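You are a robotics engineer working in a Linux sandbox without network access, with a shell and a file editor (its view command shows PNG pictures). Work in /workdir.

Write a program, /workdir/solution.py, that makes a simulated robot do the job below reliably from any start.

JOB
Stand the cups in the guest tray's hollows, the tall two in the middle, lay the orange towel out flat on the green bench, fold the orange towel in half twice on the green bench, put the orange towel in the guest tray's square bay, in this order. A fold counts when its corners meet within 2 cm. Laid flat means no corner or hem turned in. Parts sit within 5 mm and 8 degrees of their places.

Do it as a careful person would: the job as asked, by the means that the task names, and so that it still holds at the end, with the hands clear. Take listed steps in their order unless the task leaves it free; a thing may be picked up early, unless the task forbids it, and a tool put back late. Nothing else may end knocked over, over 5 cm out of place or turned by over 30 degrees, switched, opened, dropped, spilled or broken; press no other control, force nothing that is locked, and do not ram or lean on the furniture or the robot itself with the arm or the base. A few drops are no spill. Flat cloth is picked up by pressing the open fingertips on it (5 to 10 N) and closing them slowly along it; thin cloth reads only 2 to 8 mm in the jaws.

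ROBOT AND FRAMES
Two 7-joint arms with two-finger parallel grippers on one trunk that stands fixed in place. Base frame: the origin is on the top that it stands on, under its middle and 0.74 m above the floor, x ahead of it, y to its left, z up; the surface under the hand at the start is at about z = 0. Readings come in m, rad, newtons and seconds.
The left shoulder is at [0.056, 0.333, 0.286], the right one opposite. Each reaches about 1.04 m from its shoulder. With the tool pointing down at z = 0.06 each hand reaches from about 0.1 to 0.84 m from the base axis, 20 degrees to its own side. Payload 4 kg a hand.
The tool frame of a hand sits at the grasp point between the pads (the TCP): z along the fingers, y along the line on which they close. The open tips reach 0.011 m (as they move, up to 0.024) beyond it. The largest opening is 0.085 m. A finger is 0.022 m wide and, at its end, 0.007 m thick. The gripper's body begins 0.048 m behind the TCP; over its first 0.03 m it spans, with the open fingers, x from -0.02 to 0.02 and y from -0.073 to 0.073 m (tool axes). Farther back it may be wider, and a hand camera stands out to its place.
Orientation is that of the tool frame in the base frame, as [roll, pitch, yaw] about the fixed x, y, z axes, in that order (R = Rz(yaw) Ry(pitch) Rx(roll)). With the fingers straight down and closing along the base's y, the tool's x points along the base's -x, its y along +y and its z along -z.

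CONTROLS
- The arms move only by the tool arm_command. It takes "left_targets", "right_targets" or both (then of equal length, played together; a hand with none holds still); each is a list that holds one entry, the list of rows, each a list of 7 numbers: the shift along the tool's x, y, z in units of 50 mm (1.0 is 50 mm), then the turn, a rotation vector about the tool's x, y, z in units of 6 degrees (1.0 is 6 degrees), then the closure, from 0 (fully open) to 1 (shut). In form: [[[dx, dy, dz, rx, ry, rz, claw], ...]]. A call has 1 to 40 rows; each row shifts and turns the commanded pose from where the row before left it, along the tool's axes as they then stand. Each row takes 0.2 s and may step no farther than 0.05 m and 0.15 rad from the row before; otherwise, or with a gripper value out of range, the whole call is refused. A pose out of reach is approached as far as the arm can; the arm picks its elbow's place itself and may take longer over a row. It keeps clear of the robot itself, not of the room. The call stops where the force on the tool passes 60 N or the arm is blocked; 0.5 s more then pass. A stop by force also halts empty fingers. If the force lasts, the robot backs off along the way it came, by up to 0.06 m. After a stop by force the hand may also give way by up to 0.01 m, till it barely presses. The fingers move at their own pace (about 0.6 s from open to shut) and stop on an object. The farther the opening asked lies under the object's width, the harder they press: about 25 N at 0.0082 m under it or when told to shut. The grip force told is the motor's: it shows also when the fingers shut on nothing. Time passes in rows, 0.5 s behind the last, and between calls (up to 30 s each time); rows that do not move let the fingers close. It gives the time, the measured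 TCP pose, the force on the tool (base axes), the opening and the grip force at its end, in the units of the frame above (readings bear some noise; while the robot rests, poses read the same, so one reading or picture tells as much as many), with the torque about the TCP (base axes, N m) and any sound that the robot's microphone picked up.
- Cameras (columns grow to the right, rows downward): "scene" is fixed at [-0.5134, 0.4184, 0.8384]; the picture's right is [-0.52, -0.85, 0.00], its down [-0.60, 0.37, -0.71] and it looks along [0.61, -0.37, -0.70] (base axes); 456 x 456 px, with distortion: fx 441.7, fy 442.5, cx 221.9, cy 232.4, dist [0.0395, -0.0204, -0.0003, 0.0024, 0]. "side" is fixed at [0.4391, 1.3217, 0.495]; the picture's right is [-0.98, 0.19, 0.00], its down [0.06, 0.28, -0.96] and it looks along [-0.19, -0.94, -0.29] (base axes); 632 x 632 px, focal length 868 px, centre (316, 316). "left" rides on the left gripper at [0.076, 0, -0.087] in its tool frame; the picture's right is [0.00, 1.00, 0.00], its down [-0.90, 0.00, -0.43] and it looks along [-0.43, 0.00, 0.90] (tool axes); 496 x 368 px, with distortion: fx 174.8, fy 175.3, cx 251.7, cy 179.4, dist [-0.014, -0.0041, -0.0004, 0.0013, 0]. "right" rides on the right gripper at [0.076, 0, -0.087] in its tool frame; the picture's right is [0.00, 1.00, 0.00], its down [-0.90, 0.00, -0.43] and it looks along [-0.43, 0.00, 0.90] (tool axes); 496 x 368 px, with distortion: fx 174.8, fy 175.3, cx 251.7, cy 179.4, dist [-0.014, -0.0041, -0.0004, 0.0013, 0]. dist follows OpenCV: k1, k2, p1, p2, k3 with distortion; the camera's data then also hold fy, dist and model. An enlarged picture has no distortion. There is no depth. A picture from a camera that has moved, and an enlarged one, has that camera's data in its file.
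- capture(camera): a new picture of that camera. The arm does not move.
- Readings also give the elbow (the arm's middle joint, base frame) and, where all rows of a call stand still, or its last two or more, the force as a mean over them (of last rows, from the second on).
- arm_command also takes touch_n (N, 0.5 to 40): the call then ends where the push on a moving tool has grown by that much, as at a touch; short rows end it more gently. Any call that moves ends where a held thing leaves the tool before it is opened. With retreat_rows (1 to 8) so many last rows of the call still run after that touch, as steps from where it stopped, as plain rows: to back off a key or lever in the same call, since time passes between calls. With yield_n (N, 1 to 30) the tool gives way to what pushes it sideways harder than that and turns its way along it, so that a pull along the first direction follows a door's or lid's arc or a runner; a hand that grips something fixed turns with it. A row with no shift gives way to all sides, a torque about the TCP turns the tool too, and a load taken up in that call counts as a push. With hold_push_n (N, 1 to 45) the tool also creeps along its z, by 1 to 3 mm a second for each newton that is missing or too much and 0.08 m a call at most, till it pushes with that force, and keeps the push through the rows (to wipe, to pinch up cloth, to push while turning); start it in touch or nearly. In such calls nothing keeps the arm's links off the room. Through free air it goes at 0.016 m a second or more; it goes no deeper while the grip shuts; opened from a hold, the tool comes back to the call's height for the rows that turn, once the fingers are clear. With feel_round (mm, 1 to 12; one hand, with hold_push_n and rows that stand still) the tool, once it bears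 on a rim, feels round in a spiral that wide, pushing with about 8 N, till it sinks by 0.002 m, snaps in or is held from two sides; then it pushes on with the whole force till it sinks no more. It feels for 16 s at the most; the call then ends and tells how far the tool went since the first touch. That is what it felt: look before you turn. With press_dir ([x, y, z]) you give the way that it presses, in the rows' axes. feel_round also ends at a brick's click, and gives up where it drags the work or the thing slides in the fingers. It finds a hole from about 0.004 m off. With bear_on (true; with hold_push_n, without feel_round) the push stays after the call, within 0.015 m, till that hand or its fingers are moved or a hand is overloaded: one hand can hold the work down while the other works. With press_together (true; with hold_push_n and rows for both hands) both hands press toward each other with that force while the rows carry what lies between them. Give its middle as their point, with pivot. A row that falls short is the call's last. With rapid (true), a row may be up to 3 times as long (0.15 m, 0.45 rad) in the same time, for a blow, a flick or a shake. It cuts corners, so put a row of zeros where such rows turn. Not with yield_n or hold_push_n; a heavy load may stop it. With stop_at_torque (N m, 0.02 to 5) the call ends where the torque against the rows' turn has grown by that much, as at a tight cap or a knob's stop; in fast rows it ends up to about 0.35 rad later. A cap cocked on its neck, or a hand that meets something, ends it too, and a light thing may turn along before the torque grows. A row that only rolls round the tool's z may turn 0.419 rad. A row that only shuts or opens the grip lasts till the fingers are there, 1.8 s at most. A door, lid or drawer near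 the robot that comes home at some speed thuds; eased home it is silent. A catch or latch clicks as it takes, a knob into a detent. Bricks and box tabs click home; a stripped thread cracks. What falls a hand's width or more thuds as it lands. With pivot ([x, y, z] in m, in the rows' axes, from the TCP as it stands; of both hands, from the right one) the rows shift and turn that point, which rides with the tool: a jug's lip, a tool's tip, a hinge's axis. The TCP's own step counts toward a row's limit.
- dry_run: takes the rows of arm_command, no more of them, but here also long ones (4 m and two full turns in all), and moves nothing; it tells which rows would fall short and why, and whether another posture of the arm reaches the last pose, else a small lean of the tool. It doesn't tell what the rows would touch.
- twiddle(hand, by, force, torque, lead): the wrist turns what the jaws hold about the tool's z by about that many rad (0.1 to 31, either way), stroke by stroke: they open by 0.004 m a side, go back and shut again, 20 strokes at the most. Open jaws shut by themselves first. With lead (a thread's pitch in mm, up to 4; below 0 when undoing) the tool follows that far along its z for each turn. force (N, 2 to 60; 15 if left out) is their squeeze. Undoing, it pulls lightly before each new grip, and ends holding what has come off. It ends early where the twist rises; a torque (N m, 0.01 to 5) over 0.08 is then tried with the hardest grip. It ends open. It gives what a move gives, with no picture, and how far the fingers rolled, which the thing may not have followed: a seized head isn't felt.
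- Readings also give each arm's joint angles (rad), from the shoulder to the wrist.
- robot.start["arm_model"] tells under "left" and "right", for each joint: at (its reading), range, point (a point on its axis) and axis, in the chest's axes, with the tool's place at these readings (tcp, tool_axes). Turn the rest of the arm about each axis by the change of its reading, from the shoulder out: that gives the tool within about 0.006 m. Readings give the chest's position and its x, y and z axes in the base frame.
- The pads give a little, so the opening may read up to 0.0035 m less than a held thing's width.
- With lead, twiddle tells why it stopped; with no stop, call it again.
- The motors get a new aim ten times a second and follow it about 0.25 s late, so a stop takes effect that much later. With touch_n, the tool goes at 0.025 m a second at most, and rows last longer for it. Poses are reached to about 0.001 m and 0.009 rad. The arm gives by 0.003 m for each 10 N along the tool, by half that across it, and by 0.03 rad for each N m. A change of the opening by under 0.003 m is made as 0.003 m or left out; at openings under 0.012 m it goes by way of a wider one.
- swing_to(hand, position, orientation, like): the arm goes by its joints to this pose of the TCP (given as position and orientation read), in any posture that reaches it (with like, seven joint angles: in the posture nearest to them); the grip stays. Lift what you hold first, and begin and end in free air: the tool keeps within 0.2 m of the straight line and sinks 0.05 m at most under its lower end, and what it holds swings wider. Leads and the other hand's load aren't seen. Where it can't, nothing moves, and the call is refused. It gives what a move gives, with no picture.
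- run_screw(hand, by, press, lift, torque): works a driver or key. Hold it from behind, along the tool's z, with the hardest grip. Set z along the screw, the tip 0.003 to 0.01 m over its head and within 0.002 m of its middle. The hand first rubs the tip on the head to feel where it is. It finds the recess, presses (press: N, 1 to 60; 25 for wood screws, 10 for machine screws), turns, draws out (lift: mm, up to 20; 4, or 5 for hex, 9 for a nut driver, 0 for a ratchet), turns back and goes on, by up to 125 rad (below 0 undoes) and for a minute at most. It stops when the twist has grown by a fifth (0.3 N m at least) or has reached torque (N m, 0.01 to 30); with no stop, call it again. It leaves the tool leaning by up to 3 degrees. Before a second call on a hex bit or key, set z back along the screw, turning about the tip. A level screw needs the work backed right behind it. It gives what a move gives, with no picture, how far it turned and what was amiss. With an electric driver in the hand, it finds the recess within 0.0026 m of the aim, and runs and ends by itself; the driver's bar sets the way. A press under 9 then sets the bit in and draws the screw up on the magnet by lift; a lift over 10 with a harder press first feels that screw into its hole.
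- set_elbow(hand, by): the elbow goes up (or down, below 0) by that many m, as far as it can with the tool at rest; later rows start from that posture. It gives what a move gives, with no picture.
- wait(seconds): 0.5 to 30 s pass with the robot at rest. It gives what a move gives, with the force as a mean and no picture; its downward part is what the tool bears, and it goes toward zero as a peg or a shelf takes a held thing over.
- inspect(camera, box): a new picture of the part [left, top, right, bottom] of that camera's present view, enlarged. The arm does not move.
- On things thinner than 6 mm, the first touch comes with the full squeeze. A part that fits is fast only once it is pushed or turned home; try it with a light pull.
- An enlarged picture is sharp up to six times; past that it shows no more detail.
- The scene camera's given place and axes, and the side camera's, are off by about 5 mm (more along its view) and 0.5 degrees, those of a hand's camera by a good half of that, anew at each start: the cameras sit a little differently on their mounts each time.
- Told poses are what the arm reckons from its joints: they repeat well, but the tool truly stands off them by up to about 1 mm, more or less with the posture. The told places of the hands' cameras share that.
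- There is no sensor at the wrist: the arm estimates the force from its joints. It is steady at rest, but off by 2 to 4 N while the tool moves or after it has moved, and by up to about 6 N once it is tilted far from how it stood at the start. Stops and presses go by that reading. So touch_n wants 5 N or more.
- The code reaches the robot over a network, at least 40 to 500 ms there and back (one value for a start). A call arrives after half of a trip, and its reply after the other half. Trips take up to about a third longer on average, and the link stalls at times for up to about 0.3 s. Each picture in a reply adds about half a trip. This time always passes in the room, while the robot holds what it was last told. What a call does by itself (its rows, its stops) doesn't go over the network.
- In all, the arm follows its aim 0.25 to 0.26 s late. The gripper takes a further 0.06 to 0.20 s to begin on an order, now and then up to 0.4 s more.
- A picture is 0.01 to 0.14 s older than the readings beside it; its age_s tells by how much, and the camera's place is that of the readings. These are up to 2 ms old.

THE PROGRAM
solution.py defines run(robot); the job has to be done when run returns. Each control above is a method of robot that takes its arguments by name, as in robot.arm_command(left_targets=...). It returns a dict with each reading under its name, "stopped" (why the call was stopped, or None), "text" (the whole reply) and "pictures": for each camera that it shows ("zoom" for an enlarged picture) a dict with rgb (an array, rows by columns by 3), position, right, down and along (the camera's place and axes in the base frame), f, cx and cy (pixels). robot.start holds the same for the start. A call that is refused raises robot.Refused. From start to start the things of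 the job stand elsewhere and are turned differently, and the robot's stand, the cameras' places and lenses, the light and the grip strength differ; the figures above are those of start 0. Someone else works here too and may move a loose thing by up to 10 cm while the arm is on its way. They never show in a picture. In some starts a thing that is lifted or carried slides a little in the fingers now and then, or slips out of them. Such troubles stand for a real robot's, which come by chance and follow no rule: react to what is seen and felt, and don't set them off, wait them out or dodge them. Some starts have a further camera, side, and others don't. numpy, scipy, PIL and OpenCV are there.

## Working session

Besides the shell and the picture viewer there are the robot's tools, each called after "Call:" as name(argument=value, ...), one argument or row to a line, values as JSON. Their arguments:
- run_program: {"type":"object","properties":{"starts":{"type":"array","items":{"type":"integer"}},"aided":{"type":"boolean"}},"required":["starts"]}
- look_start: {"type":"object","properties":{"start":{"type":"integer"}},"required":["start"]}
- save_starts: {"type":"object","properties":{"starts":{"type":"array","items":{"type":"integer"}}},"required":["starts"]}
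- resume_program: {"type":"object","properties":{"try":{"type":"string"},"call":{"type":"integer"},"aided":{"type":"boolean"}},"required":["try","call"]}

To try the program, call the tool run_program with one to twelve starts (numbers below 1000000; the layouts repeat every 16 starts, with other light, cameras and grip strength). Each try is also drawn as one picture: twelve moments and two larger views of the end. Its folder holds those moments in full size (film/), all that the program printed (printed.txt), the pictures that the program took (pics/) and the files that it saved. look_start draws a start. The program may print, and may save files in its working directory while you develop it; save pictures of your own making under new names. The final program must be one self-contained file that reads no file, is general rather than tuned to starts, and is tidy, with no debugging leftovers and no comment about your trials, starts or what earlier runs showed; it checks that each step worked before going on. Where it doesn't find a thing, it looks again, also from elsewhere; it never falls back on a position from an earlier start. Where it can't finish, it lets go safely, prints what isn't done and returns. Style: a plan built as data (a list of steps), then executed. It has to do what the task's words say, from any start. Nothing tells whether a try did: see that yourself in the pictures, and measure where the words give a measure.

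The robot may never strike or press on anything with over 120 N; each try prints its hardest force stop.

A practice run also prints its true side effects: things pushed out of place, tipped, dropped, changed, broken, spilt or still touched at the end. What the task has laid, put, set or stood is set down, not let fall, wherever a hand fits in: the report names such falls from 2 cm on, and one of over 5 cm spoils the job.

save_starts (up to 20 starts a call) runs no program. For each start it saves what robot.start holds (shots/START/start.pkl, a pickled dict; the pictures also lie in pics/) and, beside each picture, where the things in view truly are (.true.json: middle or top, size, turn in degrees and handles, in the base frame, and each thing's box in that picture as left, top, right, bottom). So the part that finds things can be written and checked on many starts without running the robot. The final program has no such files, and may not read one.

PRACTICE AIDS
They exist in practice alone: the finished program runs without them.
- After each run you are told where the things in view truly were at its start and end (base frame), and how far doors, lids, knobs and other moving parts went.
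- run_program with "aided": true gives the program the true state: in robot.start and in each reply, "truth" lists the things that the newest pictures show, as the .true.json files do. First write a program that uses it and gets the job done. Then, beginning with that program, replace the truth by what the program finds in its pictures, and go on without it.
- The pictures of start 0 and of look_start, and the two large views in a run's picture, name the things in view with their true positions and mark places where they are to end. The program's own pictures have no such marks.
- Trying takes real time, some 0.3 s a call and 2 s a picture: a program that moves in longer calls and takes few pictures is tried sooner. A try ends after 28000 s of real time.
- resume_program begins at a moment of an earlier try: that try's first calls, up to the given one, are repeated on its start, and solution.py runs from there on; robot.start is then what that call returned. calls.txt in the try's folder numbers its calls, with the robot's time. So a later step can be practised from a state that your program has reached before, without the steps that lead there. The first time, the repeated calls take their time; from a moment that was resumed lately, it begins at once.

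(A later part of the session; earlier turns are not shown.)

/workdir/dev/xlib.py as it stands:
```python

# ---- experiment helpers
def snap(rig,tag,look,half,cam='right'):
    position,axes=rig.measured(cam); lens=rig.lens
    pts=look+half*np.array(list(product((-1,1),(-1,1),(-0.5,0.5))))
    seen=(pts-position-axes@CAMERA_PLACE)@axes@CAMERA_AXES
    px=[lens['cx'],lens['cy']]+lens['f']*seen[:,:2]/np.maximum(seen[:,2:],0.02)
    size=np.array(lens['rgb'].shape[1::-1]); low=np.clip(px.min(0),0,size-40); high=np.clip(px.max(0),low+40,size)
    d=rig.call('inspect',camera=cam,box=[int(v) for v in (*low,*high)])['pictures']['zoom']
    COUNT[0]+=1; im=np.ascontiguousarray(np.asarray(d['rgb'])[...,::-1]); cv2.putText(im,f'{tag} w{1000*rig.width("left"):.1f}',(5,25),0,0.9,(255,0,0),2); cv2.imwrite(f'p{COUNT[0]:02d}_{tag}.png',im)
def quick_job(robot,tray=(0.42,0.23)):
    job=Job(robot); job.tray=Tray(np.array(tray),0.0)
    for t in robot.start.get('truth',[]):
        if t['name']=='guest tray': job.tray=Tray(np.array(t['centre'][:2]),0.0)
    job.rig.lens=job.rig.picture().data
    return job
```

```bash
cd /workdir; ls; ls dev src; cat dev/x8.py; cat dev/fk6.py; cat dev/v.sh dev/mk3.sh
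```

```text
__pycache__
dev
pics
runs
shots
solution.py
src
start0
tmp
dev:
c1.py
callno.py
core_v1.py
cz.py
cz2.py
devhead.py
devtail.py
e1.py
e10.py
e10head.py
e10lib.py
e11.py
e12.py
e13.py
e14.py
e14lib.py
e15.py
e15lib.py
e16.py
e17.py
e17lib.py
e18.py
e19.py
e2.py
e20.py
e3.py
e4.py
e5.py
e6.py
e6lib.py
e7.py
e8.py
e9.py
f1.py
f1err.py
fake.py
fk.py
fk2.py
fk3.py
fk4.py
fk5.py
fk6.py
fold_midline.py
gapchk.py
kmont.py
lib0.py
mk.sh
mk2.sh
mk3.sh
mont.py
o9.py
off1.py
off2.py
off3.py
off4.py
off5.py
off6.py
off7.py
off8.py
pack.py
passes.py
pm.py
pm2.py
raw.py
rs.py
seq.py
sh.sh
slip.py
src_v23
src_v29
src_v30
sum10.py
sum9.py
tail.py
tips.py
v.sh
x1.py
x2.py
x3.py
x4.py
x5.py
x6.py
x7.py
x8.py
xlib.py

src:
10_core.py
20_tray.py
22_cups.py
24_cupmove.py
26_cupdo.py
30_outline.py
40_cloth.py
45_spread.py
50_fold.py
60_plan.py

def own(rig,tag,z=None,half=0.05,hand='left'):
    p=rig.pose[hand]; snap(rig,tag,at_height(p.xy,p.z+0.005 if z is None else z),half,hand)
def flat_job(robot):
    job=quick_job(robot); job.towel_left=(job.work,0.2); look_at_towel(job); return job
def to_fold1(robot):
    job=quick_job(robot); recover(job.rig)
    if carry_out(job,replace(PLAN[1],tries=6),False) or job.towel.area>0.07:
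        fold_once(job); look_at_towel(job)
        if job.folds==1: return job
def wide_pinches(rig,grips,layers,closing=0.0045,extra=0.0):
    ways={}
    for h,start in press_on(rig,grips,layers).items():
        start=start.shifted(up=-extra)
        shut=start.but(opening=0.0); ways[h]=[start.blend(shut,f) for f in np.linspace(0,1,round(start.opening/closing)+1)]+[shut,shut.shifted(up=PRESS),shut.shifted(up=2*PRESS)]
    rig.move(ways); note('HELD',[rig.width(h) for h in grips])
def mid2(job,wide=0.068,inset=0.02,bias=0.0,lean=0.15,low=0.016,wipe=0.05,way=LEFT,snaps=True,gape=0.03,closing=0.0045,at=0.05):
    rig=job.rig; a,b,c,d=from_side(job.towel.quad,-AHEAD)
    ends=[(a+b)/2,(c+d)/2]; line=unit(ends[1]-ends[0]); along=unit(a-b+d-c); along*=np.sign(along@way); line=leftward(along)*np.sign(leftward(along)@line)
    middle=(ends[0]+ends[1])/2+bias*along; half=abs((ends[1]-ends[0])@line)/2-inset; top=TOWEL_SIDE/2-wide/2
    path=((0.2,top+0.024),(0.17,top-0.004),(0.12,top-0.018),(0.06,0.45*top),(0.02,low+0.008),(0,low))
    crease=job.work+at*way; ways=None
    for hands in (HANDS,HANDS[::-1]):
        W={}
        for h,s in zip(hands,(-1,1)):
            grip=Pose(middle+s*half*line,0.0,bearing(-s*line),wide,-lean)
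            last=Pose(crease+s*half*AHEAD,0.0,grip.heading-bearing(line),0.0,-lean)
            laying=[last.shifted(-way*run).but(z=z) for run,z in path]
            W[h]=[grip,grip.but(opening=0.0).blend(laying[0],0.2).but(z=0.07)]+laying+[laying[-1].shifted(wipe*way)]
        try: ways=rig.fit_all({h:W[h] for h in HANDS}); break
        except Trouble: pass
    wide_pinches(rig,together(ways,0),2,closing)
    rig.move({h:p[1:-1] for h,p in ways.items()},step=0.02)
    let_fall(rig,ways,way,wipe,gape)
    job.folds=2; job.towel_left=job.work,0.14
def tidy(job,iron=0.015,push=0.04,floor=0.0,depth=PRESS,wide=0.085,snaps=True,clear=0.012,tag=''):
    rig,h=job.rig,'left'; a,b,c,d=from_side(job.towel.quad,-LEFT); way=LEFT; middle=job.towel.quad.mean(0)
    hem=np.array([middle[0],job.towel.line[np.abs(job.towel.line[:,0]-middle[0])<0.06,1].min()])
    grip=rig.fit_all({h:[Pose(hem+0.055*way,0.0,np.pi/2,wide)]})[h][0]
    if iron:
        p=press_on(rig,{h:grip},4+floor/LAYER)[h].shifted(up=0.001); q=p.shifted(-iron*way)
        rig.go(h,p,q,q.shifted(up=0.004),q.shifted(up=0.03),step=0.005); gaps(rig,'ironed'+tag)
    else: rig.approach({h:grip.but(z=ABOVE)})
    start=grip.but(xy=hem-way*(iron+0.011+clear))
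    if floor: start=start.but(xy=np.array([start.xy[0],max(start.xy[1],job.tray.bay[1]-0.11+0.014)]))
    rig.go(h,start.but(z=floor+0.035)); t0=rig.force(h),np.array(rig.state[h+'_torque'])
    rig.go(h,*[start.but(z=floor+z) for z in (0.015,0.005,-0.0022)],pressing=True); r=rig.read_pose(h); note('TOUCH',r.z,r.roll,rig.force(h)-t0[0],np.array(rig.state[h+'_torque'])-t0[1]); snaps and snap(rig,'before',at_height(hem,floor),0.07,h)
    p=start.but(z=r.z-depth); q=p.but(xy=hem+way*(push-0.011-iron))
    rig.go(h,p,p.blend(q,0.6),step=0.004,pressing=True); gaps(rig,'half'+tag)
    rig.go(h,q,step=0.004,pressing=True); gaps(rig,'jogged'+tag); snaps and snap(rig,'jogged',at_height(q.xy+0.011*way,floor),0.07,h)
    rig.go(h,q.shifted(-0.004*way,depth),q.shifted(-0.008*way,0.012),q.shifted(-0.008*way,0.08),step=0.012)
def by_pin(tip,z,heading,opening,roll,inward):
    return Pose(tip-inward*opening/2*np.cos(roll),z-opening/2*abs(np.sin(roll)),heading,opening,0.0,roll)
def carry5(job,bite=0.04,step=0.0025,tilt=0.0,short=0.008,snaps=True,lift=0.05):
    rig,h=job.rig,'left'; a,b,c,d=from_side(job.towel.quad,LEFT); inward=leftward(unit(b-a)); wide=bite+CLEAR; roll=-step/(wide+0.007); H=bearing(inward)+np.pi/2
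    tip=(a+b)/2+bite*inward; grip=by_pin(tip,0.0,H,wide,roll,inward); size=dist(a+b,c+d)/2
    end=Pose(job.tray.bay+LEFT*(size/2-bite-short+0.006),0.0,H+wrap(-np.pi/2-bearing(inward)),0.0,roll=-tilt); rim=end.xy[1]-(job.tray.centre[1]-TRAY_HALF[1])
    path=[Pose(tip+0.02*LEFT,0.02,H,0.0,roll=-tilt/2),end.shifted(-LEFT*(rim+0.045)).but(z=lift),end.shifted(-LEFT*(rim-0.03)).but(z=lift),end.shifted(-LEFT*0.04).but(z=0.034),end.but(z=0.018)]
    fits=[(cost+(np.cos(w[0].heading)>0.7),w) for cost,w in rig.fits(h,[grip]+path)]; way=min(fits,key=lambda f:f[0])[1]
    start=press_on(rig,{h:way[0]},4-step/2/LAYER)[h]; z=start.z+wide/2*abs(roll); note('TOUCH',start.z+PRESS,rig.force(h))
    P=[by_pin(tip,z,start.heading,o,start.roll,inward) for o in np.linspace(wide,0,round(wide/0.004)+1)]
    rig.go(h,*P,P[-1],P[-1].shifted(up=PRESS)); note('HELD',[rig.width(h)]); gaps(rig,'pinched'); snaps and own(rig,'pinched',half=0.06)
    rig.go(h,*way[1:3],step=0.015); gaps(rig,'lifted'); note('HELD',[rig.width(h)])
    rig.go(h,*way[3:],step=0.015); gaps(rig,'laid')
    let_fall(rig,[h],LEFT,bite,0.026); job.towel_left=job.tray.bay,0.14
import sys,os,glob; sys.path[:0]=['/workdir','/workdir/dev']; os.chdir('/workdir/tmp')
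import solution as S,fake,numpy as np
open('log.txt','w').close()
S.snap=lambda *a,**k:None
V=lambda t:sorted(glob.glob(f'/workdir/runs/030_start10/v*_{t}.pkl'))
job=S.quick_job(fake.Fake(10,V('fold1')[:1]+V('fold2')[:1]*2+V('bay')[:1]*3)); job.folds=1; job.towel_left=job.work,0.18
S.look_at_towel(job); S.mid2(job); S.look_at_towel(job); S.tidy(job); S.look_at_towel(job); S.carry5(job,tilt=0.5); S.look_at_towel(job); S.tidy(job,floor=S.BAY_FLOOR); S.tidy(job,iron=0,floor=S.BAY_FLOOR)
print(''.join(l[:160]+'\n' if len(l)>160 else l for l in open('log.txt') if not l.startswith(('TOWEL','GAPS')))[-3000:])
#!/bin/bash
# v.sh LIB "python body of run(robot)"
cd /workdir; { echo; echo "def run(robot):"; echo "$2" | sed 's/^/    /'; } > tmp/body.py; dev/mk3.sh dev/xlib.py $1 tmp/body.py >/dev/null
#!/bin/bash
cd /workdir; dev/mk.sh src/[2-6]*.py "$@" dev/devtail.py; python3 -m pyflakes solution.py 2>/dev/null
```

```bash
cd /workdir; cat src/10_core.py; cat dev/devhead.py dev/devtail.py
```

```text
"""Sets out a guest tray: cups into its hollows, the towel laid flat, folded twice and put in its bay."""
from dataclasses import dataclass, replace
from functools import cached_property, lru_cache
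from itertools import permutations, product
from typing import Callable

import cv2
import numpy as np
from scipy import ndimage
from scipy.optimize import least_squares
from scipy.spatial.transform import Rotation

HANDS = ("left", "right")
SIDE = {"left": 1.0, "right": -1.0}
OTHER = {"left": "right", "right": "left"}

# The robot (m, rad).
MAX_OPENING = 0.085
UPPER_ARM, FOREARM, WRIST_TO_TCP = 0.42, 0.314, 0.31
WRIST_RANGE = (0.272, 0.715)         # distance from shoulder to wrist at which an arm moves freely
TURN_RANGE = (0.15, 6.1)             # heading from the arm's own bearing, toward its own side
LEAST_BEND = 0.15                    # of the wrist; straighter, it may flip over
ELBOW_SWING = 0.45                   # twist of the forearm from which on the elbow counts as swung out
ABOVE = 0.11                         # height of the fingertips that clears all that stands on the bench
LEAST_GAP = 0.008                    # between the two arms
FAR_LIMIT = 0.64                     # beyond this x the hands keep as little of themselves as they can
LEANS = np.radians([0, 3, -3, 6, -6, 9, -9, 12, -12, 15, -15, 18, -18])
FINGERS_DOWN = np.diag([-1.0, 1.0, -1.0])
FINGER = np.array([(0.006, 0.003, back, 0.005) for back in (0.005, 0.015, 0.025, 0.035)]  # from the tip: x, out, back, radius
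                  + [(0.005, 0.013, 0.044, 0.01), (0.005, 0.025, 0.052, 0.01), (0.013, 0.01, 0.057, 0.008)])
CAMERA_PLACE = np.array([0.076, 0.0, -0.087])
CAMERA_AXES = np.array([[0.0, 1.0, 0.0], [-0.9026, 0.0, -0.4305], [-0.4305, 0.0, 0.9026]]).T


class Trouble(Exception):
    """A move or a step that did not work out."""


def unit(v):
    return np.asarray(v, float) / np.linalg.norm(v)


def dist(a, b):
    return float(np.linalg.norm(np.asarray(a) - np.asarray(b)))


def bearing(v):
    return float(np.arctan2(v[1], v[0]))


def toward(angle):
    return np.array([np.cos(angle), np.sin(angle)])


def leftward(v):
    return np.array([-v[1], v[0]])


def wrap(angle, period=2 * np.pi):
    return (angle + period / 2) % period - period / 2


def at_height(xy, z):
    xy = np.asarray(xy, float)
    return np.concatenate([xy, np.full(xy.shape[:-1] + (1,), z)], axis=-1)


def tip_reach(opening):
    """How far the fingertips stand beyond the TCP at this opening."""
    return 0.0238 - 0.0128 * (opening / MAX_OPENING) ** 3


def elbow_offset(wrist):
    """Where the raised elbow is, for a wrist at this offset from the shoulder."""
    reach = np.linalg.norm(wrist)
    along = (UPPER_ARM ** 2 - FOREARM ** 2 + reach ** 2) / (2 * reach)
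    return along * wrist / reach + np.sqrt(max(UPPER_ARM ** 2 - along ** 2, 0)) * unit([0, 0, 1] - wrist * wrist[2] / reach ** 2)


# ---------------------------------------------------------------- moving

@dataclass(frozen=True, eq=False)
class Pose:
    """A hand with its fingers down, by the place of its fingertips. The camera looks at them toward `heading` and
    the jaws close across it; `lean` carries the wrist toward the heading and `roll` to the right of it."""
    xy: np.ndarray
    z: float
    heading: float = 0.0
    opening: float = MAX_OPENING
    lean: float = 0.0
    roll: float = 0.0

    @cached_property
    def axes(self):
        heading, lean, roll = (cv2.Rodrigues(turn)[0] for turn in np.diag(np.float64([self.roll, self.lean, self.heading]))[::-1])
        return heading @ lean @ roll @ FINGERS_DOWN

    @cached_property
    def position(self):
        """Where the TCP is."""
        return at_height(self.xy, self.z) - tip_reach(self.opening) * self.axes[:, 2]

    def but(self, **changes):
        return replace(self, **changes)

    def shifted(self, by=(0.0, 0.0), up=0.0):
        return replace(self, xy=self.xy + np.asarray(by), z=self.z + up)

    def drawn_back(self, z):
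        """This pose, drawn back along the fingers till their tips are at height z."""
        return self.shifted(self.axes[:2, 2] * (z - self.z) / self.axes[2, 2], z - self.z)

    def turned(self, halves):
        """The same grip, with the hand turned by so many half turns."""
        sign = -1 if halves % 2 else 1
        return replace(self, heading=self.heading + halves * np.pi, lean=sign * self.lean, roll=sign * self.roll)

    @cached_property
    def balls(self):
        """Balls (x, y, z, radius) that fill the hand behind its fingers, the camera and the wrist."""
        knuckle = 0.026 + 0.28 * self.opening
        balls = np.array([[0, knuckle, -0.065, 0.025], [0, -knuckle, -0.065, 0.025], [*CAMERA_PLACE, 0.03],
                          [0.05, 0.02, -0.145, 0.03], [0.05, -0.02, -0.145, 0.03], [-0.038, 0, -0.115, 0.022],
                          [0, 0, -0.11, 0.045],
                          [0, 0, -0.17, 0.048], [0, 0, -0.24, 0.052], [0, 0, -WRIST_TO_TCP, 0.06]])
        balls[:, :3] = self.position + balls[:, :3] @ self.axes.T
        return balls

    @cached_property
    def finger_balls(self):
        """Balls that fill the fingers."""
        balls = np.vstack([(FINGER + [0, self.opening / 2, 0, 0]) * [i, j, -1, 1] for i, j in product((1, -1), repeat=2)])
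        balls[:, :3] = at_height(self.xy, self.z) + balls[:, :3] @ self.axes.T
        return balls

    def blend(self, other, f):
        return Pose(**{name: (1 - f) * getattr(self, name) + f * getattr(other, name) for name in self.__dataclass_fields__})


class Rig:
    """The robot's arms, and the left hand's camera."""

    def __init__(self, robot):
        self.robot = robot
        self.state = dict(robot.start)
        chest = np.array(self.state["chest position"])
        self.shoulder = {h: np.array([0.06, 0.33 * SIDE[h], 0.0]) + chest for h in HANDS}
        self.lens = robot.start["pictures"].get("left")
        self.mount = np.zeros(6)
        self.aim, self.pose = {}, {}
        for h in HANDS:
            self._take_reading(h, min(self.width(h), MAX_OPENING))

    def measured(self, hand):
        return (np.array(self.state[hand + "_position"], float),
                Rotation.from_euler("xyz", self.state[hand + "_orientation"]).as_matrix())

    def width(self, hand):
        return self.state[hand + "_width"]

    def force(self, hand):
        return np.array(self.state[hand + "_force"], float)

    def read_pose(self, hand):
        return self._pose_at(hand, self.pose[hand].opening)

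    def _pose_at(self, hand, opening):
        position, axes = self.measured(hand)
        heading, lean, roll = Rotation.from_matrix(axes @ FINGERS_DOWN).as_euler("ZYX")
        tips = position + tip_reach(opening) * axes[:, 2]
        wound = bearing(position - self.shoulder[hand]) + SIDE[hand] * (np.pi - self.state[hand + "_joint angles"][6])
        return Pose(tips[:2], tips[2], wound + wrap(heading - wound), opening, lean, roll)

    def _take_reading(self, hand, opening):
        self.aim[hand], self.pose[hand] = self.measured(hand), self._pose_at(hand, opening)

    def wrist_offset(self, hand, pose):
        return pose.position - WRIST_TO_TCP * pose.axes[:, 2] - self.shoulder[hand]

    def wrist_turn(self, hand, pose):
        return SIDE[hand] * (pose.heading - bearing(self.wrist_offset(hand, pose)))

    def wrist_bend(self, hand, pose):
        """How far the fingers point inward from the line of the forearm."""
        out = self.wrist_offset(hand, pose)
        forearm, level = out - elbow_offset(out), unit([out[0], out[1], 0])
        return np.arctan2(forearm @ level, -forearm[2]) - np.arctan2(pose.axes[:, 2] @ level, -pose.axes[2, 2])

    def reaches(self, hand, pose):
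        return (WRIST_RANGE[0] - 1e-6 <= np.linalg.norm(self.wrist_offset(hand, pose)) <= WRIST_RANGE[1] + 1e-6
                and TURN_RANGE[0] <= self.wrist_turn(hand, pose) <= TURN_RANGE[1] and self.wrist_bend(hand, pose) > LEAST_BEND)

    def leaned(self, hand, pose):
        """This pose with the least lean at which the arm reaches it, or None."""
        tries = (pose.but(lean=pose.lean + lean) for lean in LEANS)
        return next((p for p in tries if self.reaches(hand, p)), None)

    @lru_cache(maxsize=2000)
    def arm_balls(self, hand, pose):
        """Balls that fill the hand and the forearm."""
        out = self.wrist_offset(hand, pose)
        forearm = self.shoulder[hand] + np.linspace(out, elbow_offset(out), 7)[1:]
        return np.vstack([pose.balls, at_height(forearm, 0.052)])

    def gap(self, left, right):
        """The room between the two arms in these poses."""
        a, b = self.arm_balls("left", left), self.arm_balls("right", right)
        return (np.linalg.norm(a[:, None, :3] - b[:, :3], axis=-1) - a[:, 3:] - b[:, 3]).min()

    def keep_apart(self, ways):
        """Whether the arms stay clear of each other as they come to their ways and go along them together."""
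        left, right = (ways[h][0].but(z=ABOVE) for h in HANDS)
        coming = self.way_over("right", self.parked("right", right.heading), right)
        return all(self.gap(*pair) > LEAST_GAP for pair in (*zip(ways["left"], ways["right"]), *product([left], coming)))

    def fits(self, hand, way):
        """Each way to turn these poses by half turns and lean them so that the arm reaches them all, with its cost."""
        for halves in range(-3, 4):
            poses = [p.turned(halves) for p in way]
            if all(-0.5 < self.wrist_turn(hand, p) < 7 for p in poses):
                poses = [self.leaned(hand, p) for p in poses]
                if all(poses):
                    far_side = max((p.balls[:, 0] + p.balls[:, 3]).max() for p in poses) - FAR_LIMIT
                    yield (max(abs(p.lean) for p in poses) + 20 * max(far_side, 0)
                           + 0.02 * abs(poses[0].heading - self.pose[hand].heading)), poses

    def fit(self, hand, way):
        """The easiest of these, or None."""
        return min(self.fits(hand, way), key=lambda fit: fit[0], default=(None, None))[1]

    def easiest_pair(self, choices, join=lambda ways: ways):
        """Of each hand's (cost, poses), the cheapest two that keep the arms apart, or None.
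        `join` adapts the two ways to each other."""
        pairs = []
        for (cost, left), (other_cost, right) in product(choices["left"], choices["right"]):
            gap = self.gap(left[0], right[0])
            if gap > LEAST_GAP:
                pairs.append((cost + other_cost + max(0.025 - gap, 0), {"left": left, "right": right}))
        joined = (join(ways) for _, ways in sorted(pairs, key=lambda pair: pair[0])[:200])
        return next((ways for ways in joined if self.keep_apart(ways)), None)

    def fit_all(self, ways):
        """These ways of one or both hands, fitted to the arms."""
        if len(ways) == 2:
            fitted = self.easiest_pair({h: list(self.fits(h, way)) for h, way in ways.items()})
        else:
            fitted = {h: self.fit(h, way) for h, way in ways.items()}
        if not (fitted and all(fitted.values())):
            raise Trouble("the hands do not get there")
        return fitted

    def _poses(self, ways, step):
        poses = {h: [self.pose[h]] for h in ways}
        for goals in zip(*ways.values()):
            legs = [(poses[h][-1], goal) for h, goal in zip(ways, goals)]
            count = max(max(dist(a.position, b.position) / step,
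                            dist((a.heading, a.lean, a.roll), (b.heading, b.lean, b.roll)) / 0.125) for a, b in legs)
            count = max(1, int(np.ceil(count - 1e-6)))
            for h, (a, b) in zip(ways, legs):
                poses[h] += [a.blend(b, (i + 1) / count) for i in range(count)]
        return {h: p[1:] for h, p in poses.items()}

    def _rows(self, hand, poses):
        position, axes = self.aim[hand]
        rows = []
        for pose in poses:
            shift = axes.T @ (pose.position - position) / 0.05
            turn = Rotation.from_matrix(axes.T @ pose.axes).as_rotvec() / np.radians(6)
            claw = np.clip(1 - pose.opening / MAX_OPENING, 0, 1)
            rows.append([float(v) for v in (*shift, *turn, claw)])
            position, axes = pose.position, pose.axes
        return [rows]

    def call(self, control, **arguments):
        try:
            reply = getattr(self.robot, control)(**arguments)
        except self.robot.Refused as refusal:
            raise Trouble(f"{control} was refused ({refusal})")
        self.state.update(reply)
        note_reply(self, control, reply)  # DEV
        return reply

    def move(self, ways, step=0.04, pressing=False, **options):
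        """Take each hand through its list of poses, together. Returns True where a touch or a lost
        load ended the move early; raises Trouble where an arm was blocked or fell short."""
        poses = self._poses(ways, step)
        for first in range(0, len(next(iter(poses.values()))), 40):
            part = {h: p[first:first + 40] for h, p in poses.items()}
            reply = self.call("arm_command", **{h + "_targets": self._rows(h, p) for h, p in part.items()}, **options)
            astray = max(dist(self.measured(h)[0], p[-1].position) for h, p in part.items()) > 0.012
            for h, p in part.items():
                if reply["stopped"] or astray:
                    self._take_reading(h, p[-1].opening)
                else:
                    self._arrive(h, p[-1], 0.0 if pressing else 0.5)
            if reply["stopped"] and "blocked" not in reply["stopped"]:
                return True
            if reply["stopped"] or astray:
                raise Trouble("an arm did not get to its pose")
        return False

    def _arrive(self, hand, goal, share):
        """Keep track of the pose that the robot aims at, which the next rows start from."""
        position, axes = self.measured(hand)
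        lag = Rotation.from_matrix(goal.axes.T @ axes).as_rotvec()
        self.aim[hand] = (goal.position + share * (position - goal.position),
                          goal.axes @ Rotation.from_rotvec(share * lag).as_matrix())
        self.pose[hand] = goal

    def go(self, hand, *poses, **options):
        return self.move({hand: list(poses)}, **options)

    def within_reach(self, hand, pose):
        """This pose, shifted toward the shoulder or away from it as far as the arm needs."""
        out = self.wrist_offset(hand, pose)
        limits = np.sqrt(np.maximum(np.square(WRIST_RANGE) - out[2] ** 2, 0))
        return pose.shifted(unit(out[:2]) * np.clip(np.hypot(*out[:2]), *limits) - out[:2])

    def upright(self, hand, pose):
        """This pose without its lean, under the same place of the wrist."""
        return pose.but(xy=(self.shoulder[hand] + self.wrist_offset(hand, pose))[:2], lean=0.0, roll=0.0)

    def round_shoulder(self, hand, start, end, f, wider=0.0):
        """The pose at share f of the way from start to end, with the wrist on a curve round the shoulder."""
        a, b = (self.wrist_offset(hand, p)[:2] for p in (start, end))
        out = (1 - f) * np.hypot(*a) + f * np.hypot(*b) + wider * np.sin(np.pi * f)
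        pose = start.blend(end, f)
        wrist = out * toward((1 - f) * bearing(a) + f * bearing(b))
        return self.within_reach(hand, pose.shifted(wrist - self.wrist_offset(hand, pose)[:2]))

    def way_over(self, hand, start, goal):
        """The way from one pose to another, upright and over everything on the bench."""
        ends = [p.but(z=max(p.z, ABOVE)) for p in (start, goal)]
        way = [self.round_shoulder(hand, *ends, f) for f in np.linspace(0, 1, 6)]
        if abs(goal.heading - start.heading) > 1:
            way[1:-1] = [self.within_reach(hand, self.upright(hand, p)) for p in way[1:-1]]
        return way + [goal]

    def travel(self, goals):
        self.move({h: self.way_over(h, self.pose[h], goal) for h, goal in goals.items()}, step=0.042)
        for h in goals:
            self.raise_elbow(h)

    def raise_elbow(self, hand):
        """Bring the elbow back over the arm if it has swung out."""
        if abs(self.state[hand + "_joint angles"][4]) > ELBOW_SWING:
            self.call("set_elbow", hand=hand, by=0.3)
            self._take_reading(hand, self.pose[hand].opening)

    def parked(self, hand, heading):
        return Pose(np.array([0.38, 0.48 * SIDE[hand]]), 0.22, SIDE[hand] * np.clip(SIDE[hand] * heading, 0.7, 6.3))

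    def park(self, hand):
        goal = self.parked(hand, self.pose[hand].heading)
        if dist(self.pose[hand].position, goal.position) > 0.01:
            self.travel({hand: goal})

    def approach(self, goals):
        """Travel so that the hands do their turning while they are well apart."""
        self.park("right")
        if "right" not in goals:
            return self.travel(goals)
        left = goals.get("left", self.parked("left", self.pose["left"].heading))
        self.travel({"left": left, "right": self.parked("right", goals["right"].heading)})
        self.travel({"right": goals["right"]})

    def unwind(self, hand):
        """Bring the arm to the posture that all moves reckon with: shoulder forward, elbow up."""
        angles = self.state[hand + "_joint angles"]
        if angles[1] < -0.3 or angles[5] < 0 or max(abs(angles[2]), abs(angles[4])) > 2.2:
            angle = np.clip(bearing(self.wrist_offset(hand, self.pose[hand])), -0.6, 0.6)
            ready = Pose(self.shoulder[hand][:2] + 0.38 * toward(angle), 0.3, angle + SIDE[hand] * 1.0)
            self.call("swing_to", hand=hand, position=ready.position.tolist(), like=[-angle, 0.4, 0, 1.5, 0, 1.3, np.pi - 1.0],
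                      orientation=Rotation.from_matrix(ready.axes).as_euler("xyz").tolist())
            self._take_reading(hand, self.pose[hand].opening)

    def look_from(self, xy, z, turn=None):
        """Hold the left hand open over this place, or as near as it gets. `turn` is its heading from the arm's bearing."""
        if turn is None:
            turn = np.clip(self.wrist_turn("left", self.pose["left"]), 0.3, 5.9)
        self.park("right")
        self.unwind("left")
        self.travel({"left": self.within_reach("left", Pose(np.asarray(xy), z, bearing(xy - self.shoulder["left"][:2]) + turn))})

    def picture(self):
        return Picture(self.call("capture", camera="left")["pictures"]["left"], self.mount)

    def close_up(self, points):
        """An enlarged picture that holds these points."""
        self.lens = self.lens or self.picture().data
        position, axes = self.measured("left")
        seen = (points - position - axes @ CAMERA_PLACE) @ axes @ CAMERA_AXES
        pixels = [self.lens["cx"], self.lens["cy"]] + self.lens["f"] * seen[:, :2] / np.maximum(seen[:, 2:], 0.02)
        size = np.array(self.lens["rgb"].shape[1::-1])
        low = np.clip(pixels.min(0), 0, size - 40)
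        high = np.clip(pixels.max(0), low + 40, size)
        return Picture(self.call("inspect", camera="left", box=[int(v) for v in (*low, *high)])["pictures"]["zoom"], self.mount)


# ---------------------------------------------------------------- pictures

class Picture:
    """A picture with its camera. `mount` corrects the camera's told place (m) and axes (rad)."""

    def __init__(self, data, mount=None):
        self.data = data
        self.rgb = np.asarray(data["rgb"], np.float32)
        self.axes = np.stack([data["right"], data["down"], data["along"]], axis=1).astype(float)
        self.position = np.array(data["position"], float)
        if mount is not None:
            self.position = self.position + self.axes @ mount[:3]
            self.axes = self.axes @ Rotation.from_rotvec(mount[3:]).as_matrix()
        self.focal = np.array([data["f"], data.get("fy", data["f"])])
        self.centre = np.array([data["cx"], data["cy"]])

    def project(self, points):
        seen = (points - self.position) @ self.axes
        depth = np.maximum(seen[..., 2], 1e-3)
        x, y = np.clip(seen[..., 0] / depth, -2, 2), np.clip(seen[..., 1] / depth, -2, 2)
        if self.data.get("dist") is not None:
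            k1, k2, p1, p2, k3 = self.data["dist"]
            r2 = x * x + y * y
            k = 1 + r2 * (k1 + r2 * (k2 + r2 * k3))
            x, y = (x * k + 2 * p1 * x * y + p2 * (r2 + 2 * x * x), y * k + p1 * (r2 + 2 * y * y) + 2 * p2 * x * y)
        return self.centre + self.focal * np.stack([x, y], axis=-1)

    def on_plane(self, pixels, z):
        """Where pixels of an enlarged picture lie at height z."""
        rays = at_height((pixels - self.centre) / self.focal, 1.0) @ self.axes.T
        return (self.position + rays * ((z - self.position[2]) / rays[..., 2])[..., None])[..., :2]

    def sample(self, points):
        """The colours at a grid of points, and which of these are in the picture."""
        pixels = self.project(points).astype(np.float32)
        inside = np.all((pixels >= 1) & (pixels <= np.array(self.rgb.shape[1::-1]) - 2), axis=-1)
        colours = cv2.remap(self.rgb, pixels[..., 0], pixels[..., 1], cv2.INTER_LINEAR, borderMode=cv2.BORDER_REPLICATE)
        return colours, inside


def redness(rgb):
    return np.log((rgb[..., 0] + 3) / (rgb[..., 1] + 3))


def yellowness(rgb):
    return np.log((rgb[..., 1] + 3) / (rgb[..., 2] + 3))


class TopView:
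    """A picture laid out on the plane at height z: rows run along x, columns along y."""

    def __init__(self, picture, centre, half, z, cell=0.001):
        self.picture, self.cell = picture, cell
        self.origin = np.asarray(centre, float) - half
        counts = np.round(2 * np.broadcast_to(half, 2) / cell).astype(int) + 1
        self.grid = self.origin + cell * np.stack(np.indices(counts), axis=-1)
        self.rgb, self.seen = picture.sample(at_height(self.grid, z))
        smooth = cv2.GaussianBlur(self.rgb, (0, 0), 0.8)
        red, yellow = redness(smooth), yellowness(smooth)
        green = self.seen & (red < 0.08) & (red > -0.25) & (yellow - red > 0.13)
        self.bench = np.median(smooth[green], axis=0) if green.sum() > 200 else np.array([130.0, 140.0, 118.0])
        self.red = red - redness(self.bench)
        self.yellow = yellow - yellowness(self.bench)

    def place(self, cells):
        return self.origin + self.cell * np.asarray(cells, float)

    def value(self, field, xy):
        cells = (np.asarray(xy) - self.origin) / self.cell
        return ndimage.map_coordinates(np.asarray(field, np.float32), np.moveaxis(cells, -1, 0), order=1)


def square(centre, half, z):
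    return at_height(centre + half * np.array([[1, 1], [1, -1], [-1, -1], [-1, 1]]), z)


def disc(radius):
    return cv2.getStructuringElement(cv2.MORPH_ELLIPSE, (2 * radius + 1, 2 * radius + 1))


def opened(mask, radius):
    return cv2.morphologyEx(mask.astype(np.uint8), cv2.MORPH_OPEN, disc(radius)) > 0


# ---- dev only
import os, time, pickle
def note(*a):
    with open('log.txt','a') as f: print(*[np.round(x,4).tolist() if isinstance(x,np.ndarray) else round(x,4) if isinstance(x,float) else x for x in a],file=f)
def note_reply(rig,control,r):
    if control in('capture','inspect'): return
    ex={k:v for k,v in r.items() if not k.startswith(('left_','right_','chest','left joints','right joints','stopped in')) and k not in('text','t','pictures','truth','stopped')}
    note('  t',r.get('t'),control[:3],*[f"| {h[0]} {np.round(r[h+'_position'],4).tolist()} F{r[h+'_force']} w{r[h+'_width']} g{r[h+'_gripper_force']} ez{r[h+'_elbow'][2]:.2f} q{np.round(r[h+'_joint angles'],1).tolist()}".replace(', ',',') for h in HANDS],str(r['stopped'] or '')[:90],str(ex or '')[:300])
def true_towel(rig):
    t=[t for t in rig.state.get('truth',[]) if t['name']=='orange towel']; return t[0] if t else None
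def show(rig,tag=''):
    t=true_towel(rig)
    if t: note('TOWEL',tag,t['own_corners'],t['lies_open'],t['top_z'])
COUNT=[0]
def save_view(tag,view,marks=(),rig=None,lines=()):
    COUNT[0]+=1
    im=np.ascontiguousarray(np.clip(view.rgb*view.seen[...,None],0,255).astype(np.uint8)[...,::-1])
    px=lambda p:tuple(int(round(v)) for v in ((np.asarray(p[:2])-view.origin)/view.cell)[::-1])
    for p in marks: cv2.circle(im,px(p),4,(255,255,255),1)
    for a,b in lines: cv2.line(im,px(a),px(b),(255,255,0),1)
    t=rig and true_towel(rig)
    if t:
        for p in t['own_corners']: cv2.circle(im,px(p),2,(255,0,0),-1)
    cv2.imwrite(f'v{COUNT[0]:02d}_{tag}.png',im)
    d=dict(view.picture.data); d['truth']=t; d['used']=(view.picture.position,view.picture.axes); d['origin']=view.origin; d['shape']=view.seen.shape
    pickle.dump(d,open(f'v{COUNT[0]:02d}_{tag}.pkl','wb'))
def keep(rig,tag,P):
    COUNT[0]+=1; d=dict(P.data); d['truth']=rig.state.get('truth'); d['pose']=rig.pose['left'].__dict__.copy(); d['mount']=rig.mount; pickle.dump(d,open(f'k{COUNT[0]:02d}_{tag}.pkl','wb'))
def things(rig,tag):
    note('CUPS',tag,[(t['name'][0],t['centre'],t['tilt']) for t in rig.state.get('truth',[]) if 'cup' in t['name'] or t['name']=='guest tray'])
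def gaps(rig,tag,way=np.array([0,1.])):
    t=true_towel(rig)
    if t: C=np.array(t['own_corners']); note('GAPS',tag,'along',np.round(1000*C[:,:2]@way).astype(int),'across',np.round(1000*C[:,:2]@leftward(way)).astype(int),t['lies_open'],t['top_z'],'z',np.round(1000*C[:,2]).astype(int))
def seen_towel(job):
    o,rig=job.towel,job.rig; tag=['s','fold1','fold2'][job.folds] if not job.tray.covers(o.centre,0) else 'bay'; t=true_towel(rig)
    show(rig,tag); save_view(tag,o.view,o.line[o.tips()],rig)
    if tag=='s': note('AREA',o.area,o.sides,o.bluntness,t and t['lies_open'])
    else: gaps(rig,{'fold1':'1','fold2':'2'}.get(tag,tag)); note('SIZE',np.round(1000*np.linalg.norm(o.quad-np.roll(o.quad,1,0),axis=1)).astype(int),np.round(1000*o.lacks).astype(int))
    if tag=='bay': note('BAY',np.round(1000*(o.quad.mean(0)-job.tray.bay)).astype(int),t and np.round(1000*(np.array(t['centre'][:2])-job.tray.bay)).astype(int),round(np.degrees(wrap(bearing(o.quad[0]-o.quad[1]+o.quad[3]-o.quad[2]),np.pi/2))))
def seen_plan(job,edge,ways):
    G=together(ways,0); o=job.towel; note('EDGE',edge.clean,min(job.rig.gap(*q) for q in zip(ways['left'],ways['right'])),G); save_view('plan',o.view,[p.xy for p in G.values()],job.rig,[[o.line[i] for i in edge.ends.values()]])
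try: KK=int(os.getcwd().split('start')[-1])
except Exception: KK=0
def side_snap(rig,tag):
    if 'snap' in globals() and tag!='stroked':
        p=rig.pose['left']; snap(rig,tag,at_height(p.xy,min(p.z,0.09) if tag!='free' else 0.01),0.06,'left')
_run=run
def run(robot):
    try: _run(robot)
    except Exception:
        import traceback; note(traceback.format_exc()); print('failed')
```

```bash
cd /workdir; cat src/30_outline.py src/40_cloth.py
```

```text
# ---------------------------------------------------------------- seeing the towel

TOWEL_SIDE = 0.275


class Outline:
    """The towel's outline on a top view, counter-clockwise in steps of 2 mm."""

    def __init__(self, view, mask):
        self.view, self.mask = view, mask
        self.area = mask.sum() * view.cell ** 2
        self.centre = view.grid[mask].mean(axis=0)
        self.whole = not (ndimage.binary_dilation(mask, iterations=3) & ~ndimage.binary_erosion(view.seen)).any()
        contours, _ = cv2.findContours(mask.astype(np.uint8), cv2.RETR_EXTERNAL, cv2.CHAIN_APPROX_NONE)
        line = view.place(max(contours, key=len)[:, 0, ::-1])
        if cv2.contourArea(line.astype(np.float32), True) < 0:
            line = line[::-1]
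        line = ndimage.gaussian_filter1d(line, 1.0, axis=0, mode="wrap")
        line = np.vstack([line, line[:1]])
        run = np.concatenate([[0], np.cumsum(np.linalg.norm(np.diff(line, axis=0), axis=1))])
        self.line = np.stack([np.interp(np.arange(0, run[-1], 0.002), run, line[:, k]) for k in (0, 1)], axis=1)

    def angles(self, steps):
        """The inner angle at each point of the outline, between the points so many steps before and after."""
        ahead, behind = np.roll(self.line, -steps, 0) - self.line, np.roll(self.line, steps, 0) - self.line
        return (np.arctan2(behind[:, 1], behind[:, 0]) - np.arctan2(ahead[:, 1], ahead[:, 0])) % (2 * np.pi)

    def tips(self):
        """Indices of the points where the outline comes to a tip."""
        angle = (self.angles(7) + self.angles(14)) / 2
        sharpest = ndimage.minimum_filter1d(angle, 21, mode="wrap")
        return np.flatnonzero((angle == sharpest) & (angle < np.radians(140)))

    def inward(self, index):
        near = self.line[np.arange(index - 16, index + 17) % len(self.line)]
        return unit(near.mean(axis=0) - self.line[index])

    def stretch(self, first, last):
        return self.line[np.arange(first, first + (last - first) % len(self.line) + 1) % len(self.line)]

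    @cached_property
    def quad(self):
        return fit_quad(self.line)

    @cached_property
    def corners(self):
        """The points of the outline that are nearest to the quad's corners."""
        return self.line[np.linalg.norm(self.line[:, None] - self.quad, axis=-1).argmin(axis=0)]

    @property
    def sides(self):
        return np.linalg.norm(np.roll(self.corners, -1, 0) - self.corners, axis=1)

    @property
    def lacks(self):
        """For each corner of the quad, how far short of it the cloth ends."""
        return np.linalg.norm(self.corners - self.quad, axis=1)

    @property
    def bluntness(self):
        """The same, with more added where the cloth does not come to a square tip, as where a corner is turned in."""
        near = np.linalg.norm(self.line - self.corners[:, None], axis=-1) < 0.012
        return self.lacks + 0.03 * (np.where(near, self.angles(8), np.pi).min(axis=1) - np.radians(100))

    def cover(self, points):
        """The share of each row of points that lies on cloth."""
        return self.view.value(self.mask, points).mean(axis=-1)


def find_towel(view, tray):
    """The outline of the largest orange patch on the bench or the tray, or None. The wood is near that colour, so over
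    the tray only a full orange counts."""
    strong = opened((view.red > 0.45) & (view.yellow > 0.1) & view.seen, max(1, round(0.004 / view.cell)))
    weak = (view.red > 0.24) & (view.yellow > -0.05) & view.seen
    wood = tray.covers(view.grid, 0.012)
    weak &= ~wood | (ndimage.binary_dilation(strong, disc(max(1, round(0.003 / view.cell)))) & (view.red > 0.42))
    ground = wood | (np.abs(view.red - view.yellow) < 0.12) & (np.abs(view.red) < 0.12)
    labels, count = ndimage.label(opened(weak, 1))
    seeds = np.bincount(labels[strong], minlength=count + 1)[1:] * view.cell ** 2
    for label in 1 + np.argsort(-seeds)[:np.sum(seeds > 0.003)]:
        mask = ndimage.binary_fill_holes(labels == label)
        round_it = (cv2.dilate(np.uint8(mask), disc(round(0.015 / view.cell))) > 0) & ~mask & view.seen
        if ground[round_it].mean() > 0.4:
            return Outline(view, mask)
    return None


TOWEL_VANTAGES = ((0.42, -0.12), (0.4, 0.15), (0.35, -0.35), (0.25, -0.05), (0.45, 0.4))


def towel_from(job, spot, half, z):
    """The towel's outline in an enlarged picture round this spot, or None."""
    job.rig.look_from(np.array([min(spot[0] + 0.02, 0.5), max(spot[1], -0.15)]), 0.33, 0.7)
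    picture = job.rig.close_up(square(spot, half, 0.0))
    towel = find_towel(TopView(picture, spot, half + 0.03, z), job.tray)
    if towel and towel.area < 0.035 and not job.folds:
        return find_towel(TopView(picture, spot, half + 0.03, 0.012), job.tray)
    return towel


def look_at_towel(job):
    """Take the towel's whole outline: where it was left, or else wherever it is found."""
    z = 0.002 + 0.002 * job.folds
    for spot, half in [job.towel_left] * bool(job.towel_left) + [(np.array(spot), 0.32) for spot in TOWEL_VANTAGES]:
        towel = towel_from(job, spot, half, z)
        for _ in range(2):
            if towel and (half > 0.25 or not towel.whole):
                half = 0.2
                towel = towel_from(job, towel.centre, half, z)
        if towel and towel.whole:
            job.towel, job.towel_left = towel, (towel.centre, 0.2)
            seen_towel(job)  # DEV
            return
    raise Trouble("the towel is nowhere to be seen")


def rank_edges(outline):
    """Pairs of tips, likeliest first, that may be the two ends of one hem."""
    tips, angle = outline.tips(), outline.angles(14)
    ranked = []
    for first, last in permutations(tips, 2):
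        a, b = outline.line[first], outline.line[last]
        between, span = outline.stretch(first, last), dist(a, b)
        if span < 0.15 or 0.002 * len(between) > 1.6 * span:
            continue
        inward = (between - a) @ leftward(unit(b - a))
        crooked = 0.5 * np.abs(inward).mean() + 2.5 * np.maximum(inward, 0).mean()
        blunt = sum(max(0.0, angle[i] - np.radians(95)) for i in (first, last))
        misfit = max(0.4 * (TOWEL_SIDE - span), 2 * (span - TOWEL_SIDE - 0.008), 0)
        ranked.append((crooked + 0.03 * blunt + misfit, first, last))
    return sorted(ranked)


def fit_quad(line):
    """The four corners, counter-clockwise, where straight lines along an outline's four sides meet."""
    corners = cv2.boxPoints(cv2.minAreaRect((1000 * line).astype(np.float32))).astype(float) / 1000
    if cv2.contourArea(corners.astype(np.float32), True) < 0:
        corners = corners[::-1]
    for band in (0.03, 0.012, 0.006):
        sides = []
        for a, b in zip(corners, np.roll(corners, -1, 0)):
            along = (line - a) @ unit(b - a) / dist(a, b)
            near = line[(along > 0.12) & (along < 0.88) & (np.abs((line - a) @ leftward(unit(b - a))) < band)]
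            if len(near) < 10:
                near = np.array([a, b])
            dx, dy, x, y = cv2.fitLine((1000 * near).astype(np.float32), cv2.DIST_L1, 0, 0.01, 0.001).ravel()
            sides.append([-dy, dx, (dx * y - dy * x) / 1000])
        sides = np.array(sides, float)
        corners = np.array([np.linalg.lstsq(sides[[k - 1, k], :2], sides[[k - 1, k], 2], rcond=None)[0] for k in range(4)])
    return corners

# ---------------------------------------------------------------- handling cloth

LAYER = 0.0012                       # thickness of one layer of the towel
PRESS = 0.003                        # how far under the touch the fingertips aim, for about 6 N
CLOSING = 0.007                      # how far the jaws close in one row of a pinch


def together(ways, index):
    return {h: way[index] for h, way in ways.items()}


def press_on(rig, poses, layers):
    """Bring the fingertips down on so many layers of cloth; gives the poses that press on it."""
    rig.approach({h: p.but(z=ABOVE) for h, p in poses.items()})
    rig.move({h: [p.but(z=layers * LAYER + above) for above in (0.018, 0.006, -0.0027)] for h, p in poses.items()}, pressing=True)
    return {h: p.but(z=rig.read_pose(h).z - PRESS) for h, p in poses.items()}


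def pinch(rig, grips, stays, layers=1, rises=(0.005, 0.01, 0.025)):
    """Press the open fingertips on the cloth and close them along it; gives the hands that then hold it.
    `stays` points to the finger that stays in place, or is zero where both move. A hand that is rolled rolls on as
    it closes, which keeps its lower finger on the bench."""
    rows = round(max(p.opening for p in grips.values()) / CLOSING)
    ways = {}
    for h, start in press_on(rig, grips, layers).items():
        shut = start.shifted(stays[h] * start.opening / 2).but(opening=0.0, roll=3.5 * start.roll)
        ways[h] = [start.blend(shut, f) for f in np.linspace(0, 1, rows + 1)] + [shut.shifted(up=up) for up in (PRESS, *rises)]
    rig.move(ways)
    note('HELD', [rig.width(h) for h in grips]); show(rig, 'pinched')  # DEV
    return [h for h in grips if holds(rig, h)]


def holds(rig, hand):
    return rig.width(hand) > 0.4 * LAYER


def smooth_out(rig, openings, stays, layers=1):
    """Let go with the fingertips pressed on the cloth, which draws the pinched ridge flat."""
    rows = max(4, round(max(openings.values()) / 0.009))
    ways = {}
    for h, opening in openings.items():
        shut = rig.pose[h].but(z=layers * LAYER - 0.0012, roll=0.0)
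        apart = shut.shifted(-stays[h] * opening / 2).but(opening=opening)
        ways[h] = [shut.blend(apart, f) for f in np.linspace(0, 1, rows + 1)] + [apart.shifted(up=up) for up in (0.002, 0.02, 0.08)]
    rig.move(ways)
    show(rig, 'released')  # DEV


def inner_fingers(grips):
    """For each hand, the way to its finger that is nearer to the other hand."""
    middle = np.mean([p.xy for p in grips.values()], axis=0)
    across = {h: leftward(toward(p.heading)) for h, p in grips.items()}
    return {h: across[h] * np.sign(across[h] @ (middle - p.xy)) for h, p in grips.items()}


def both_fingers(grips):
    return {h: np.zeros(2) for h in grips}
```

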